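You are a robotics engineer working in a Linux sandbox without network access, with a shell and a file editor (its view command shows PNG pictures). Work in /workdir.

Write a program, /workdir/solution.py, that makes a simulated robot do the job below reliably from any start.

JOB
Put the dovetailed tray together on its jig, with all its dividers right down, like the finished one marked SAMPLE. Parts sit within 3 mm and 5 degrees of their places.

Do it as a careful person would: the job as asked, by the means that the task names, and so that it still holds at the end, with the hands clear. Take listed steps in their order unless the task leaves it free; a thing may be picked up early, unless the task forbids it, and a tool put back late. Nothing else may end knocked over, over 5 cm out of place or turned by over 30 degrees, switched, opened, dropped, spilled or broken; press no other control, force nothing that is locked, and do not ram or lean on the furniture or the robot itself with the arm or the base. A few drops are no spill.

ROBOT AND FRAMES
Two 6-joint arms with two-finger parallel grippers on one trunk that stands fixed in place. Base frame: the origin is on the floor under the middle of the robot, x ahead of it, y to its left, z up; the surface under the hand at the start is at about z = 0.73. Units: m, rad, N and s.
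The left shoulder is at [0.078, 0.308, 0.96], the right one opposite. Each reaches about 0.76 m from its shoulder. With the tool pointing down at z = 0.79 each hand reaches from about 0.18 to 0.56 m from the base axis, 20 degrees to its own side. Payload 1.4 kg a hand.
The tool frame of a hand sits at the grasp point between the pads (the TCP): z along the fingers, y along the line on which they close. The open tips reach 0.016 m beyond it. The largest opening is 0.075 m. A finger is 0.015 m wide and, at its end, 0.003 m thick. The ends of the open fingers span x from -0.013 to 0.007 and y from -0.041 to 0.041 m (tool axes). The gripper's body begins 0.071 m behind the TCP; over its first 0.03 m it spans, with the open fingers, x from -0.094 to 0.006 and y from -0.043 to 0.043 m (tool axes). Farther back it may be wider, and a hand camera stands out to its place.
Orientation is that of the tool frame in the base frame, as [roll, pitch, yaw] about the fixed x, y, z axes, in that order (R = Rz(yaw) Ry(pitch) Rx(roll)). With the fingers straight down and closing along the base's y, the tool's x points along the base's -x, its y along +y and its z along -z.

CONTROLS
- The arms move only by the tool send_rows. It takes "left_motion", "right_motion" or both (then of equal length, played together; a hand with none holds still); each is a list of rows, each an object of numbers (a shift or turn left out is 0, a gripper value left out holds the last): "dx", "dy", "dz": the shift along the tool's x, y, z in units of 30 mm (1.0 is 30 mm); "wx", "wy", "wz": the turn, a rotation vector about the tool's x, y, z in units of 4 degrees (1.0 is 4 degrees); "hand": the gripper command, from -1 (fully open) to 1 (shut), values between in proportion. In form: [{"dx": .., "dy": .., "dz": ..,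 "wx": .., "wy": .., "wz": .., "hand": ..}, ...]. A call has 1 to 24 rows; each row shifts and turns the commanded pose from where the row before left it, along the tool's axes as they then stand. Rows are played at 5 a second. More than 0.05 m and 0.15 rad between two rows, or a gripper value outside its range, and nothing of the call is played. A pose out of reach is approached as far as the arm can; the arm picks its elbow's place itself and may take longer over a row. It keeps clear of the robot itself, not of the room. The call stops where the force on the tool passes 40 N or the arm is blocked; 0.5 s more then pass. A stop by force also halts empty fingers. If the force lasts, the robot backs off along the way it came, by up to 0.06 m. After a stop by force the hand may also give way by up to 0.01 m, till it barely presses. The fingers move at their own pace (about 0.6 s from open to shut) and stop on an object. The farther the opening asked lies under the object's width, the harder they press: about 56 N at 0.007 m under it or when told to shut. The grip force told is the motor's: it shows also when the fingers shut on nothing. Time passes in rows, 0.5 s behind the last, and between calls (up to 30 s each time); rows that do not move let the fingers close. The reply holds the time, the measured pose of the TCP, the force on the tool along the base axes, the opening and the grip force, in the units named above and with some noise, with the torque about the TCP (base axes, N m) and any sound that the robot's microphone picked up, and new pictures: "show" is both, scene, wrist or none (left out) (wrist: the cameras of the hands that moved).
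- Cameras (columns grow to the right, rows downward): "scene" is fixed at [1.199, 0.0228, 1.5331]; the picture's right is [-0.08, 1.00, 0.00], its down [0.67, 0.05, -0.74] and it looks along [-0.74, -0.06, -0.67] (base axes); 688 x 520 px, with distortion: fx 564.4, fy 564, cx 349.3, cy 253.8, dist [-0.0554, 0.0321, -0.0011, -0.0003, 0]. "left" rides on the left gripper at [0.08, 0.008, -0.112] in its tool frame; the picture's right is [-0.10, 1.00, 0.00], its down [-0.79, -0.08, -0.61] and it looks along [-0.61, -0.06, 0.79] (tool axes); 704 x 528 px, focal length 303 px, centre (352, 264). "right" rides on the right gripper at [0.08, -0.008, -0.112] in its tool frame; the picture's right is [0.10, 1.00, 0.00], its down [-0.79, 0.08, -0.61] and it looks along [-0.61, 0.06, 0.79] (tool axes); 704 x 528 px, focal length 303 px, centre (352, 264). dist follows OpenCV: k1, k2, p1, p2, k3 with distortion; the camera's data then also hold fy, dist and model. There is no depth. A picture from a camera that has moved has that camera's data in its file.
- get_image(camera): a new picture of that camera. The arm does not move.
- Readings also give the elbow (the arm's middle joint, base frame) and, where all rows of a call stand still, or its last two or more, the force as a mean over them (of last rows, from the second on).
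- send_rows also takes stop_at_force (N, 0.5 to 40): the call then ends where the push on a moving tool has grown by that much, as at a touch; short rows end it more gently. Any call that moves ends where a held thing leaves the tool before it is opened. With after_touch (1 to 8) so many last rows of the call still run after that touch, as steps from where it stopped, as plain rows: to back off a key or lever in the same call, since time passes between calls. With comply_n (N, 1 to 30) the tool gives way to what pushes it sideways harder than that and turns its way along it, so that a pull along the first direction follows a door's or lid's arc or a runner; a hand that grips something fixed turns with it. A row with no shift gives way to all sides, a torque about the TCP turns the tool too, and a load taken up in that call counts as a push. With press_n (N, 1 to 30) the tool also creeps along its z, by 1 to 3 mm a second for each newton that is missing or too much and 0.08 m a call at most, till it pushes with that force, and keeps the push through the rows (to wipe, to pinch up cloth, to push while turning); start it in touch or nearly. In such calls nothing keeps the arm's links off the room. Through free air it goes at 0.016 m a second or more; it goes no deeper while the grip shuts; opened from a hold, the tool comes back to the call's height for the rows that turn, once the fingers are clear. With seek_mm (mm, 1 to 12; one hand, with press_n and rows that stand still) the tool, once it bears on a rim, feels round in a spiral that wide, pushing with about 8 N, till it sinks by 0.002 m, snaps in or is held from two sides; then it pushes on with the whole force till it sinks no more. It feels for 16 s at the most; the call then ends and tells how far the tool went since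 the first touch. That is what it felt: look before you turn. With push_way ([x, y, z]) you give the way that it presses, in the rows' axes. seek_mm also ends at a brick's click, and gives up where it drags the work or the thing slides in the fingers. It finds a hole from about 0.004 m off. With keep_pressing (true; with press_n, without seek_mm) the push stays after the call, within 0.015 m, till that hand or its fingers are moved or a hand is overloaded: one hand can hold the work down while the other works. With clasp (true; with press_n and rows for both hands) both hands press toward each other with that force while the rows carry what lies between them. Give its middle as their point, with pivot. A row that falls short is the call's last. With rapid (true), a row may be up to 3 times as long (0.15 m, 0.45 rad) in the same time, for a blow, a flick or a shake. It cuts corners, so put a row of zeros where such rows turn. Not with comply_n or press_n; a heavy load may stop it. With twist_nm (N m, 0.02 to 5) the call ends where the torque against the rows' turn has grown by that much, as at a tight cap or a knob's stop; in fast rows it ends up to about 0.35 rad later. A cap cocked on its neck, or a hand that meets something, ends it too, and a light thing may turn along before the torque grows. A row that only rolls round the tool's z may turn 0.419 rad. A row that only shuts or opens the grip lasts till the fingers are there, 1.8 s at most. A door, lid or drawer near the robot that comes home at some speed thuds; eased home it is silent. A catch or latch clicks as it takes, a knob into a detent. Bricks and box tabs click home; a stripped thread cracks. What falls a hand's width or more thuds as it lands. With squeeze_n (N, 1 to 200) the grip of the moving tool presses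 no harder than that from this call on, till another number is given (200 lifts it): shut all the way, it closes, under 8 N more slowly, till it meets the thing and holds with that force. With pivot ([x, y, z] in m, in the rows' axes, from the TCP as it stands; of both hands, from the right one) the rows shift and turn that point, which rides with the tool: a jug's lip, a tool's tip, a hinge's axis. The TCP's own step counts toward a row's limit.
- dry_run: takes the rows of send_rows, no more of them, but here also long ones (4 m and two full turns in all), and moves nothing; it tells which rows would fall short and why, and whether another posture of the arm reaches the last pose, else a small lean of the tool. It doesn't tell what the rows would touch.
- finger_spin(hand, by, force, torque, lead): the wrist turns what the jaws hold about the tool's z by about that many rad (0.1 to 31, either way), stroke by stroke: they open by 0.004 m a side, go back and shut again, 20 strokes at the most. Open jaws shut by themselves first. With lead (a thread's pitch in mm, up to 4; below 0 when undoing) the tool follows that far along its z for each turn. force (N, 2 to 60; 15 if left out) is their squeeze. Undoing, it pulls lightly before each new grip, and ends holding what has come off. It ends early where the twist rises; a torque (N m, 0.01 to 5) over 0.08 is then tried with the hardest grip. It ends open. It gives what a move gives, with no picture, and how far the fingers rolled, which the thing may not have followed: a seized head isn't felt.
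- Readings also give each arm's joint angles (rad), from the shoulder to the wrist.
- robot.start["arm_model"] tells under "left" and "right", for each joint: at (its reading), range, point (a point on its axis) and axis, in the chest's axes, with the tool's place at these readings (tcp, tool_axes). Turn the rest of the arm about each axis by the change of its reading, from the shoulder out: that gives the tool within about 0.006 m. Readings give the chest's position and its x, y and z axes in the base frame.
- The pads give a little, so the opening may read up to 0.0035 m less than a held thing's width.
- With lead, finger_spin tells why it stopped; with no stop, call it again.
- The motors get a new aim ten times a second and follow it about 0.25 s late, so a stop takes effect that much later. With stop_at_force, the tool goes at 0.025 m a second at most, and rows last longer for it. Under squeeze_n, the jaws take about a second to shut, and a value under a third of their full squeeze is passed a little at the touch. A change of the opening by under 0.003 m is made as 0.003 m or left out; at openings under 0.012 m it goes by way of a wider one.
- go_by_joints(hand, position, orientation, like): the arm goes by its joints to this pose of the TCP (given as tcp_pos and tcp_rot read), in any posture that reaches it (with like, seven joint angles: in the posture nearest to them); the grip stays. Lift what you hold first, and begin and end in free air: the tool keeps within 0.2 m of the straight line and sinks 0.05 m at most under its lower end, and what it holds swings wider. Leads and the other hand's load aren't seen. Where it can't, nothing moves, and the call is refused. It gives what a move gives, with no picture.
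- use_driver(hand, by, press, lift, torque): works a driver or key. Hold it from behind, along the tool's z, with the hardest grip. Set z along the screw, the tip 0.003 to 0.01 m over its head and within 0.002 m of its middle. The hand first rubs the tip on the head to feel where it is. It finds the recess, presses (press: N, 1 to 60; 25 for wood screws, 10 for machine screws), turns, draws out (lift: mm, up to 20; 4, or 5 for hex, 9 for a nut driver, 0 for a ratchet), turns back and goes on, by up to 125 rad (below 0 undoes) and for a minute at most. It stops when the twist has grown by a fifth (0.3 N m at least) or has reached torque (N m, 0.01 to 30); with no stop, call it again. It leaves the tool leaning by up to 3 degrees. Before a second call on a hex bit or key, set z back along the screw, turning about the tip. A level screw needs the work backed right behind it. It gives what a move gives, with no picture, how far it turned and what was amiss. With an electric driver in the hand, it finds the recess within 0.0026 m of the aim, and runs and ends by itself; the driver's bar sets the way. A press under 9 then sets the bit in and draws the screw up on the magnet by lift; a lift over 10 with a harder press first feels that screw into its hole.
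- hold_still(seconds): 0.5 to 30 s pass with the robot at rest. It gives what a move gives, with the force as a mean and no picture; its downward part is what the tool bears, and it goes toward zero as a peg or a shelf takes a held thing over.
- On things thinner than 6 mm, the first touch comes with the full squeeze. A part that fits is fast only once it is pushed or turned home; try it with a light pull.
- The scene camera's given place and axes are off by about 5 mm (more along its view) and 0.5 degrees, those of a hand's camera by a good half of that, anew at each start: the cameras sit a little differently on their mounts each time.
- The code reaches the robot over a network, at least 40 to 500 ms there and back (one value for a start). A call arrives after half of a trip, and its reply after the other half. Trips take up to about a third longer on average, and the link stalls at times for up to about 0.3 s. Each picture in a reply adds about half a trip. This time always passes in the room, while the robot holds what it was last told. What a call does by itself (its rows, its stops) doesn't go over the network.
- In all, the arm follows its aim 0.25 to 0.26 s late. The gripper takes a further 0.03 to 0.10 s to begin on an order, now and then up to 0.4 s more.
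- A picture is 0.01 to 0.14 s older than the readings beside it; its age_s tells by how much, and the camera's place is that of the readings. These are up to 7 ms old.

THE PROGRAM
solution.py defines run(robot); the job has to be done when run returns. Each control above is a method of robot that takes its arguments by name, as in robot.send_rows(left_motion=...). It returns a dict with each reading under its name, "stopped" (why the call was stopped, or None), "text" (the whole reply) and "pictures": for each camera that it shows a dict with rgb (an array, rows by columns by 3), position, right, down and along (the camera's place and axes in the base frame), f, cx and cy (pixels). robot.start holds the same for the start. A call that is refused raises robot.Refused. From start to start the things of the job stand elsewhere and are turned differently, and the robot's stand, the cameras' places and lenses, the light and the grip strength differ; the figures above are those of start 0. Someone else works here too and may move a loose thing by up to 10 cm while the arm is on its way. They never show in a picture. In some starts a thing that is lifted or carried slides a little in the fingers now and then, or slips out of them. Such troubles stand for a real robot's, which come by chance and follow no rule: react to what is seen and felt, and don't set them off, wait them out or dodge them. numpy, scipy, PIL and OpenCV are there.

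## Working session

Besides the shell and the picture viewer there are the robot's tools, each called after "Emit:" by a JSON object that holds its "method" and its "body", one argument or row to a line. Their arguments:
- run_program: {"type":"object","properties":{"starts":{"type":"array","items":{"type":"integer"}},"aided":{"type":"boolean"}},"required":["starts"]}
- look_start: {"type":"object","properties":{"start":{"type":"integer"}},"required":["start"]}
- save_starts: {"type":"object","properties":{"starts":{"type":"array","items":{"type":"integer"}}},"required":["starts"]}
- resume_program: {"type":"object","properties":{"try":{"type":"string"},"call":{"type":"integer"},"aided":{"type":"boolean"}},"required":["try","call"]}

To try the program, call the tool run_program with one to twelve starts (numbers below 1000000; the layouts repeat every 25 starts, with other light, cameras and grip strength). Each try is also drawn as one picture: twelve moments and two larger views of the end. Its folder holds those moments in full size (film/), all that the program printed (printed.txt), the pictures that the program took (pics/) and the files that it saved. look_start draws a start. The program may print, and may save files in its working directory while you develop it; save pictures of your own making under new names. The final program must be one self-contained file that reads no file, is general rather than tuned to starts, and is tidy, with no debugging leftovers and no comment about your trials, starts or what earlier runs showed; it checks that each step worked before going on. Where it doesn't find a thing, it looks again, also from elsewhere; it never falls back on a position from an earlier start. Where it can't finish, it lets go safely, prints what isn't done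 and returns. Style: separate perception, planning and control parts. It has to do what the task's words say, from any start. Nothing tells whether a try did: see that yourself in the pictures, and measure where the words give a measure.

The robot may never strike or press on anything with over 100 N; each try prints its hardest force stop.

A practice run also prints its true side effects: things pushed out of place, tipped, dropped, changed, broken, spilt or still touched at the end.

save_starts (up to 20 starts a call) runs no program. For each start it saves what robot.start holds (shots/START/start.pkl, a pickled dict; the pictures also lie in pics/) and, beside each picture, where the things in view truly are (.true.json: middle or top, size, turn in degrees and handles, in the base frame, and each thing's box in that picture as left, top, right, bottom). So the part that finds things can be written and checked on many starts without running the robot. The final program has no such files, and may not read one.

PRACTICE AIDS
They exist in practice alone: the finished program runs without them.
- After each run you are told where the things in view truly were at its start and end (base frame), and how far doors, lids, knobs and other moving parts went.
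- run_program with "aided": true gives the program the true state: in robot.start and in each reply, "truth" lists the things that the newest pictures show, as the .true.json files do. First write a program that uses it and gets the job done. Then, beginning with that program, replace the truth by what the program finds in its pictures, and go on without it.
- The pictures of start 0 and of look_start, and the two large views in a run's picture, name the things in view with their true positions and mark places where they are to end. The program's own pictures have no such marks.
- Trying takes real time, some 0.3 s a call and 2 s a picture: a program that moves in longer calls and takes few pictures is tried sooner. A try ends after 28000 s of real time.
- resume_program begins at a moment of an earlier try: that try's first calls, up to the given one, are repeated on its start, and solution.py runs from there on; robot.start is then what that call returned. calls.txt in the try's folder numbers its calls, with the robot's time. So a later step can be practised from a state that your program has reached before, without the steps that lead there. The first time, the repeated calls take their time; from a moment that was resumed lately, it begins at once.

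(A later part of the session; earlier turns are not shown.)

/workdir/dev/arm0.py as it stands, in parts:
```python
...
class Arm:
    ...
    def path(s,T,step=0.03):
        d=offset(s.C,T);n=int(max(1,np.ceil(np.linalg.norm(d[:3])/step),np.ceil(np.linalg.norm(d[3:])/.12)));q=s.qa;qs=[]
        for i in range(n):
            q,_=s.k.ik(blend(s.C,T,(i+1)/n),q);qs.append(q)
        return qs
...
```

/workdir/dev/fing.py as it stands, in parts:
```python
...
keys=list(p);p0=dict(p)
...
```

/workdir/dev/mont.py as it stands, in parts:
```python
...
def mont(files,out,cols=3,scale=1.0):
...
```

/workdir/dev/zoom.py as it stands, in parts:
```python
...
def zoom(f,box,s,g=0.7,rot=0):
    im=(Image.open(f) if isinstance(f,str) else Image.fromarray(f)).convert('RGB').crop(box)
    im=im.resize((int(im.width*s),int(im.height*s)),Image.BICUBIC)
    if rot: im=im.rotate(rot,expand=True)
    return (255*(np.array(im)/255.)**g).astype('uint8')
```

View /workdir/start0/pics/000_scene.png

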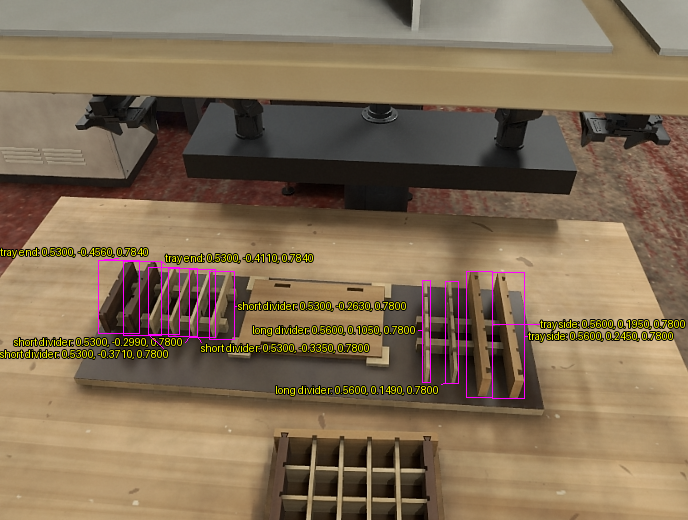

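View /workdir/runs/006_start0/film.png

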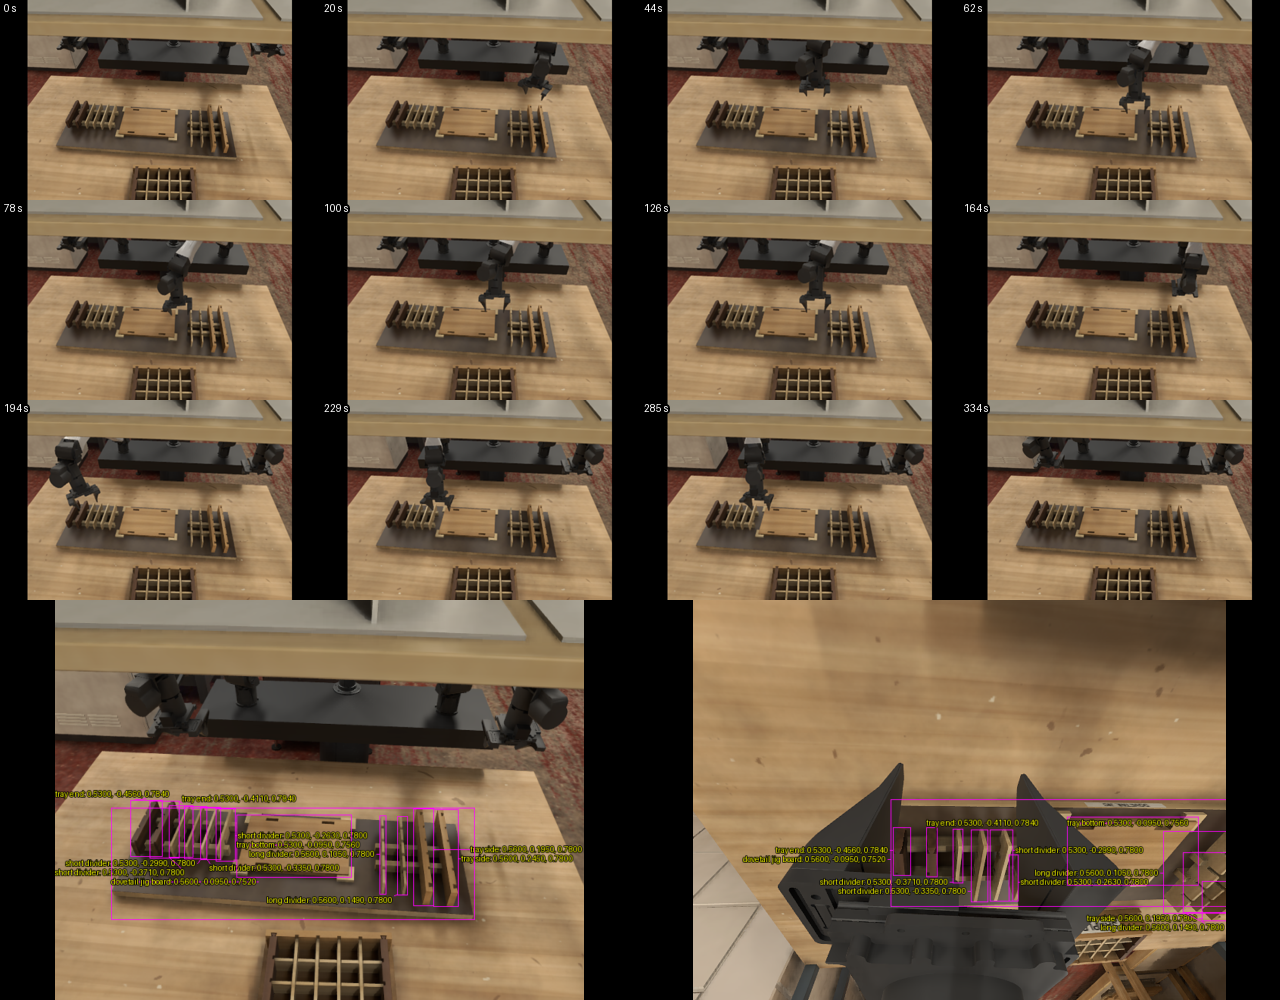

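```bash
cd /workdir && ls runs/006_start0 runs/006_start0/pics | head -40; cat dev/k3.py dev/k4.py dev/fing.py dev/mont.py dev/zoom.py; python -c "
import pickle
s=pickle.load(open('shots/0/start.pkl','rb'))
print(s.keys()); print(s['arm_model']); print({k:(v if k!='rgb' else 0) for k,v in s['pictures']['left'].items()})
"; cat shots/0/pics/*scene.true.json | head -c 1500
```

```text
runs/006_start0:
calls.txt
film
film.png
fit.pkl
log.pkl
pics
printed.txt
solution.py

runs/006_start0/pics:
000_left.json
000_left.png
000_right.json
000_right.png
000_scene.json
000_scene.png
002_left.json
002_left.png
003_left.json
003_left.png
005_left.json
005_left.png
006_left.json
006_left.png
007_left.json
007_left.png
009_left.json
009_left.png
010_left.json
010_left.png
012_left.json
012_left.png
013_left.json
013_left.png
014_left.json
014_left.png
016_left.json
016_left.png
017_left.json
from kin0 import *
import pickle,sys
np.set_printoptions(suppress=True,linewidth=190,precision=1)
am,ch,log=pickle.load(open(f'runs/{sys.argv[1]}/fit.pkl','rb'))
K={h:Kin({'arm_model':am,'chest position':ch},h) for h in am}
def qest(h,r):
    q=np.array(r[h+'_joint angles'])[USED];T,J,_=K[h].fk(q,True);X=read_pose(r,h)
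    e=np.r_[X[:3,3]-T[:3,3],rotvec(X[:3,:3]@T[:3,:3].T)];W=np.r_[[1/.00006]*3,[1/.0004]*3]
    A=np.vstack([J*W[:,None],np.eye(6)/.0004]);return q+np.linalg.lstsq(A,np.r_[e*W,np.zeros(6)],rcond=None)[0]
if __name__=='__main__':
  q0=None
  for h,tag,qa,r,T in log:
    if h!=sys.argv[2]: continue
    q=qest(h,r)
    if tag=='ramp':
        if q0 is None: q0=qa
        print(' '.join(f'{v:6.1f}' for v in (qa-q0)*1000),'|',' '.join(f'{v:6.1f}' for v in (q-q0)*1000),'|',' '.join(f'{v:6.1f}' for v in (qa-q)*1000))
    if tag=='dither': print('dither',(qa-q)*1000)
from kin0 import *
import pickle,sys
from scipy.optimize import least_squares
np.set_printoptions(suppress=True,linewidth=190,precision=1)
def gravity(k,q):
    T,J,P=k.fk(q,True);A=J[3:].T
    ms=[(1.4,(P[1]+P[2])/2,1),(1.0,(P[2]+P[3])/2,2),(0.45,(P[3]+P[4])/2,3),(0.4,apply(T,(-.044,0,-.15)),4),(0.6,apply(T,(-.04,0,-.085)),5)]
    return np.array([sum(A[j]@np.cross(c-P[j],(0,0,-9.81*m)) for m,c,l in ms if l>=j) for j in range(6)])
for run in sys.argv[1:]:
  am,ch,log=pickle.load(open(f'runs/{run}/fit.pkl','rb'))
  for h in am:
    k=Kin({'arm_model':am,'chest position':ch},h);D=[]
    for hh,tag,qa,r,T in log:
        if hh==h and T:
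            X=inverse(read_pose(r,h))@T[0];D.append((tag,np.array(r[h+'_joint angles'])[USED],X,T,qa))
    X=D[0][2].copy();X[:3,3]=np.mean([d[2][:3,3] for d in D],0);X[:3,:3]=Rotation.from_matrix([d[2][:3,:3] for d in D]).mean().as_matrix()
    Q=[k.ik(d[3][0]@inverse(X),d[1])[0] for d in D];G=np.array([gravity(k,q) for q in Q])
    def res(x):
        return np.concatenate([offset(k.fk(q+x[:6]+x[12:18]*g)@X@nudge(x[6:12])@inverse(X),d[3][1]@inverse(X))*np.r_[[1000]*3,[150]*3] for q,g,d in zip(Q,G,D)]+[x*20])
    s=least_squares(res,np.zeros(18),loss='soft_l1');x=s.x
    print(run,h,'off',x[:6]*1000,'cam',x[6:12]*1000,'comp',x[12:]*1000,'rms',np.sqrt((s.fun[:-18].reshape(-1,6)**2).mean(0)))
    for q,g,d in zip(Q,G,D):
        qt=k.ik(d[3][1]@inverse(X@nudge(x[6:12])),q)[0]
        if run==sys.argv[1] and h=='left': print(d[0],' '.join(f'{v:6.1f}' for v in (qt-q)*1000),'|',' '.join(f'{v:5.2f}' for v in g),'|',' '.join(f'{v:6.1f}' for v in (d[4]-q)*1000),'|',' '.join(f'{v:5.2f}' for v in q))
from cad0 import *
from kin0 import *
import cad0,pickle
from mont import mont
np.set_printoptions(suppress=True,linewidth=170,precision=1)
Z=[16,10,0,-20,-40,-56,-66]
p={}
for z,xn,xf,yi,yo in zip(Z,[3,6,6,6,6,6,6],[-7,-10,-14,-27,-45,-60,-70],[0,0,0,1,1.5,2,2],[1.5,3,6,13,19,24,25]):
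    p.update({f'n{z}':xn,f'f{z}':xf,f'i{z}':yi,f'o{z}':yo})
def verts(p,s):
    L=[[(p[f'{a}{z}'],s*p[f'{b}{z}'],z) for a in 'nf' for b in 'io'] for z in Z]
    return [np.array(a+b,float) for a,b in zip(L,L[1:])]
cams=[];views=[]
for run in ('006_start0','006_start1'):
    start,log=pickle.load(open(f'runs/{run}/log.pkl','rb'))
    for hand in ('left','right'):
        for h,tag,qa,r in log:
            if tag=='grip' and h==hand and r.get('pictures'):
                c=Cam(r['pictures'][h]);X=inverse(read_pose(r,h))@c.pose;c.mask[350:]=False
                views.append((len(cams),c,r[h+'_grip_width']))
        cams.append([X,X.copy()]);print(X[:3,3]*1000,X[:3,:3]*1000)
keys=list(p);p0=dict(p)
for R in (14,12,10,8,6,5,4,3,2,2):
    sh=[Shape([v*MM for v in verts(p,s)],ROBOT,0.002) for s in (1,-1)];D=[]
    for s,x in zip((1,-1),sh):
        v0=np.vstack(verts(p,s));ia,ib,t=x.ref[:,0].astype(int),x.ref[:,1].astype(int),x.ref[:,2:,None]
        dv=np.stack([np.vstack(verts({**p,k:p[k]+1},s))-v0 for k in keys],-1)*MM;D.append(dv[ia]*(1-t)+dv[ib]*t)
    N=len(keys)+24;rows=[]
    for ci,c,w in views:
        c.pose=cams[ci][0];bodies=[(sh[0],shift(y=w/2)),(sh[1],shift(y=-w/2))]
        E=edges(c,bodies);m=np.linalg.norm(E['con'],axis=1)>100;E={k:v[m] for k,v in E.items()}
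        off,st=match(c,E,R);Jc=jac_cam(c,E['PC'],E['nr']);Jp=np.zeros((len(off),N));Jp[:,len(keys)+6*ci:][:,:6]=Jc
        for b in range(2):
            m=E['B']==b;g=-Jc[m,:3]@c.pose[:3,:3].T;Jp[m,:len(keys)]=np.einsum('ni,nik->nk',g,D[b][E['I'][m]])
        rows.append((Jp,off,np.minimum(st/25,1)**2))
    Jm,off,w0=[np.concatenate(x) for x in zip(*rows)];x=np.zeros(N)
    pr=np.r_[[.3]*len(keys),np.tile(np.r_[[1/.003**2]*3,[1/.005**2]*3],4)]*4;mu=np.r_[[p0[k]-p[k] for k in keys],np.concatenate([offset(a,b) for a,b in cams])]
    pr[:len(keys)]=0.1
    for it in range(8):
        r=off-Jm@x;w=w0/(1+(r/(R/4))**2);x=np.linalg.solve((Jm.T*w)@Jm+np.diag(pr),(Jm.T*w)@off+pr*mu)
    for i,k in enumerate(keys): p[k]+=x[i]
    for ci in range(4): cams[ci][0]=cams[ci][0]@nudge(x[len(keys)+6*ci:][:6])
    print(R,np.median(np.abs(r[w0>.5])).round(2))
for z in Z: print(z,[round(float(p[f'{a}{z}']),1) for a in 'nfio'])
for a,b in cams: print(offset(b,a)*1000)
ims=[]
for i in (0,3,5,7,10,12):
    ci,c,w=views[i];ims.append(draw(c,[(sh[0],shift(y=w/2)),(sh[1],shift(y=-w/2))],2,(120,190,620,400)))
mont(ims,'pics/a.png',2,0.9)
import sys
from PIL import Image, ImageDraw
def mont(files,out,cols=3,scale=1.0):
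    ims=[Image.open(f).convert('RGB') if isinstance(f,str) else Image.fromarray(f) for f in files]
    W=int(max(i.width for i in ims)*scale);H=int(max(i.height for i in ims)*scale)
    rows=(len(ims)+cols-1)//cols
    M=Image.new('RGB',(W*cols,H*rows))
    for k,(i,f) in enumerate(zip(ims,files)):
        i=i.resize((int(i.width*scale),int(i.height*scale)),Image.LANCZOS)
        if isinstance(f,str): ImageDraw.Draw(i).text((3,3),f.split('/')[-1],fill=(255,0,0))
        M.paste(i,((k%cols)*W,(k//cols)*H))
    M.save(out)
if __name__=='__main__':
    mont(sys.argv[4:],sys.argv[1],int(sys.argv[2]),float(sys.argv[3]))
import sys
from PIL import Image
import numpy as np
def zoom(f,box,s,g=0.7,rot=0):
    im=(Image.open(f) if isinstance(f,str) else Image.fromarray(f)).convert('RGB').crop(box)
    im=im.resize((int(im.width*s),int(im.height*s)),Image.BICUBIC)
    if rot: im=im.rotate(rot,expand=True)
    return (255*(np.array(im)/255.)**g).astype('uint8')
dict_keys(['stopped', 'text', 'clock', 'left_tcp_pos', 'left_tcp_rot', 'left_wrist_force', 'left_torque', 'left_grip_width', 'left_finger_force', 'left_joint angles', 'left_elbow', 'right_tcp_pos', 'right_tcp_rot', 'right_wrist_force', 'right_torque', 'right_grip_width', 'right_finger_force', 'right_joint angles', 'right_elbow', 'chest position', 'chest axes', 'pictures', 'arm_model'])
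{'left': {'at': [-0.39462, 0.12182, 0.0, 1.5701, 1.4563, 1.5776, -0.38258], 'range': [[-2.58309, 3.01942], [-1.53589, 2.05949], [0.0, 0.0], [0.03491, 3.05433], [-1.53589, 1.53589], [0.03491, 3.10669], [-2.05949, 2.05949]], 'point': [[0.06, 0.3, -0.0409], [0.0785, 0.3077, 0.0], [0.0785, 0.3077, 0.0], [0.1081, 0.32, 0.262], [0.3393, 0.4163, 0.292], [0.3753, 0.4313, 0.2177], [0.3385, 0.4162, 0.1827]], 'axis': [[0.0, 0.0, -1.0], [-0.3844, 0.9232, 0.0], [0.0, 0.0, 0.0], [-0.3844, 0.9232, 0.0], [-0.3844, 0.9232, 0.0], [0.9231, 0.3844, -0.0066], [0.0087, -0.0038, 1.0]], 'slides': [False, False, False, False, False, False, False], 'tcp': [0.2934, 0.4162, 0.0521], 'tool_axes': [[-0.9999, -0.012, 0.0087], [-0.0119, 0.9999, 0.0039], [-0.0087, 0.0038, -1.0]]}, 'right': {'at': [-0.77178, 0.07802, 0.0, 1.80938, 1.26624, 1.57603, -0.76288], 'range': [[-2.58309, 3.01942], [-1.53589, 2.05949], [0.0, 0.0], [0.03491, 3.05433], [-1.53589, 1.53589], [0.03491, 3.10669], [-2.05949, 2.05949]], 'point': [[0.06, -0.3, -0.0409], [0.0744, -0.3139, 0.0], [0.0744, -0.3139, 0.0], [0.0891, -0.3283, 0.2632], [0.2693, -0.5037, 0.244], [0.297, -0.5306, 0.1695], [0.2682, -0.5029, 0.1347]], 'axis': [[0.0, 0.0, 1.0], [0.6974, 0.7166, 0.0], [0.0, 0.0, 0.0], [0.6974, 0.7166, 0.0], [0.6974, 0.7166, 0.0], [-0.7166, 0.6974, 0.0119], [-0.0122, 0.0045, -0.9999]], 'slides': [False, False, False, False, False, False, False], 'tcp': [0.2227, -0.5019, 0.0042], 'tool_axes': [[-0.9999, 0.0089, 0.0123], [0.009, 1.0, 0.0044], [-0.0122, 0.0045, -0.9999]]}}
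{'position': array([0.2148, 0.4227, 1.1226]), 'right': array([0.084 , 0.9965, 0.001 ]), 'down': array([ 0.7934, -0.0675,  0.605 ]), 'along': array([ 0.6029, -0.05  , -0.7962]), 'f': 302.8, 'cx': 352.0, 'cy': 264.0, 'age_s': 0.041, 'rgb': 0}
{"time_s": 0.0, "things": [{"name": "tray side", "centre": [0.56, 0.245, 0.78], "size": [0.24, 0.014, 0.056], "yaw": 0.0, "tilt": 0, "foot_top_z": [0.752, 0.808], "box": [492, 272, 524, 398]}, {"name": "tray side", "centre": [0.56, 0.195, 0.78], "size": [0.24, 0.014, 0.056], "yaw": 0.0, "tilt": 0, "foot_top_z": [0.752, 0.808], "box": [466, 271, 492, 397]}, {"name": "tray end", "centre": [0.53, -0.411, 0.784], "size": [0.014, 0.142, 0.048], "yaw": -90.0, "tilt": 0, "foot_top_z": [0.76, 0.808], "box": [123, 261, 161, 335]}, {"name": "tray end", "centre": [0.53, -0.456, 0.784], "size": [0.014, 0.142, 0.048], "yaw": -90.0, "tilt": 0, "foot_top_z": [0.76, 0.808], "box": [98, 260, 139, 333]}, {"name": "long divider", "centre": [0.56, 0.149, 0.78], "size": [0.201, 0.006, 0.04], "yaw": 0.0, "tilt": 0, "foot_top_z": [0.76, 0.8], "box": [445, 281, 458, 383]}, {"name": "long divider", "centre": [0.56, 0.105, 0.78], "size": [0.201, 0.006, 0.04], "yaw": 0.0, "tilt": 0, "foot_top_z": [0.76, 0.8], "box": [422, 280, 430, 382]}, {"name": "short divider", "centre": [0.53, -0.263, 0.78], "size": [0.135, 0.006, 0.04], "yaw": 0.0, "tilt": 0, "foot_top_z": [0.76, 0.8], "box": [209, 271, 234, 339]}, {"name": "short divider", "centre": [0.53, -0.299, 0.78], "size": [0.135, 0.006, 0.04], "yaw": 0.0, "tilt": 0, "foot_top_z": [0.76, 0.8], "box": [189, 269, 215, 337]}, {"name": "short divider", "centre": [0.53, -0.335, 0.78], "size": [0.135, 0.006, 0.04], "yaw": 0.0, "tilt": 0, "foot_top_z": [0.76, 0.8]
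```

```bash
cd /workdir && ls runs/006_start1/pics/*left.png | tail -8; ls runs/006_start1/pics/*right.png | tail -8; python - <<'E'
import sys,glob; sys.path.insert(0,'dev')
from mont import mont
from zoom import zoom
L=sorted(glob.glob('runs/006_start1/pics/*left.png'));R=sorted(glob.glob('runs/006_start1/pics/*right.png'))
mont([zoom(f,(0,0,704,528),1,0.6) for f in (L[-7],L[-3],R[-7],R[-3])],'pics/a.png',2,1.0)
E
ls runs/006_start1/film runs/004_start3/film
```

```text
runs/006_start1/pics/110_left.png
runs/006_start1/pics/114_left.png
runs/006_start1/pics/115_left.png
runs/006_start1/pics/116_left.png
runs/006_start1/pics/117_left.png
runs/006_start1/pics/118_left.png
runs/006_start1/pics/120_left.png
runs/006_start1/pics/121_left.png
runs/006_start1/pics/221_right.png
runs/006_start1/pics/225_right.png
runs/006_start1/pics/226_right.png
runs/006_start1/pics/227_right.png
runs/006_start1/pics/228_right.png
runs/006_start1/pics/229_right.png
runs/006_start1/pics/230_right.png
runs/006_start1/pics/231_right.png
runs/004_start3/film:
00_0s.png
01_11s.png
02_17s.png
03_28s.png
04_33s.png
05_46s.png
06_51s.png
07_66s.png
08_72s.png
09_85s.png
10_90s.png
11_96s.png

runs/006_start1/film:
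00_0s.png
01_21s.png
02_45s.png
03_64s.png
04_84s.png
05_101s.png
06_138s.png
07_169s.png
08_211s.png
09_249s.png
10_309s.png
11_350s.png
```

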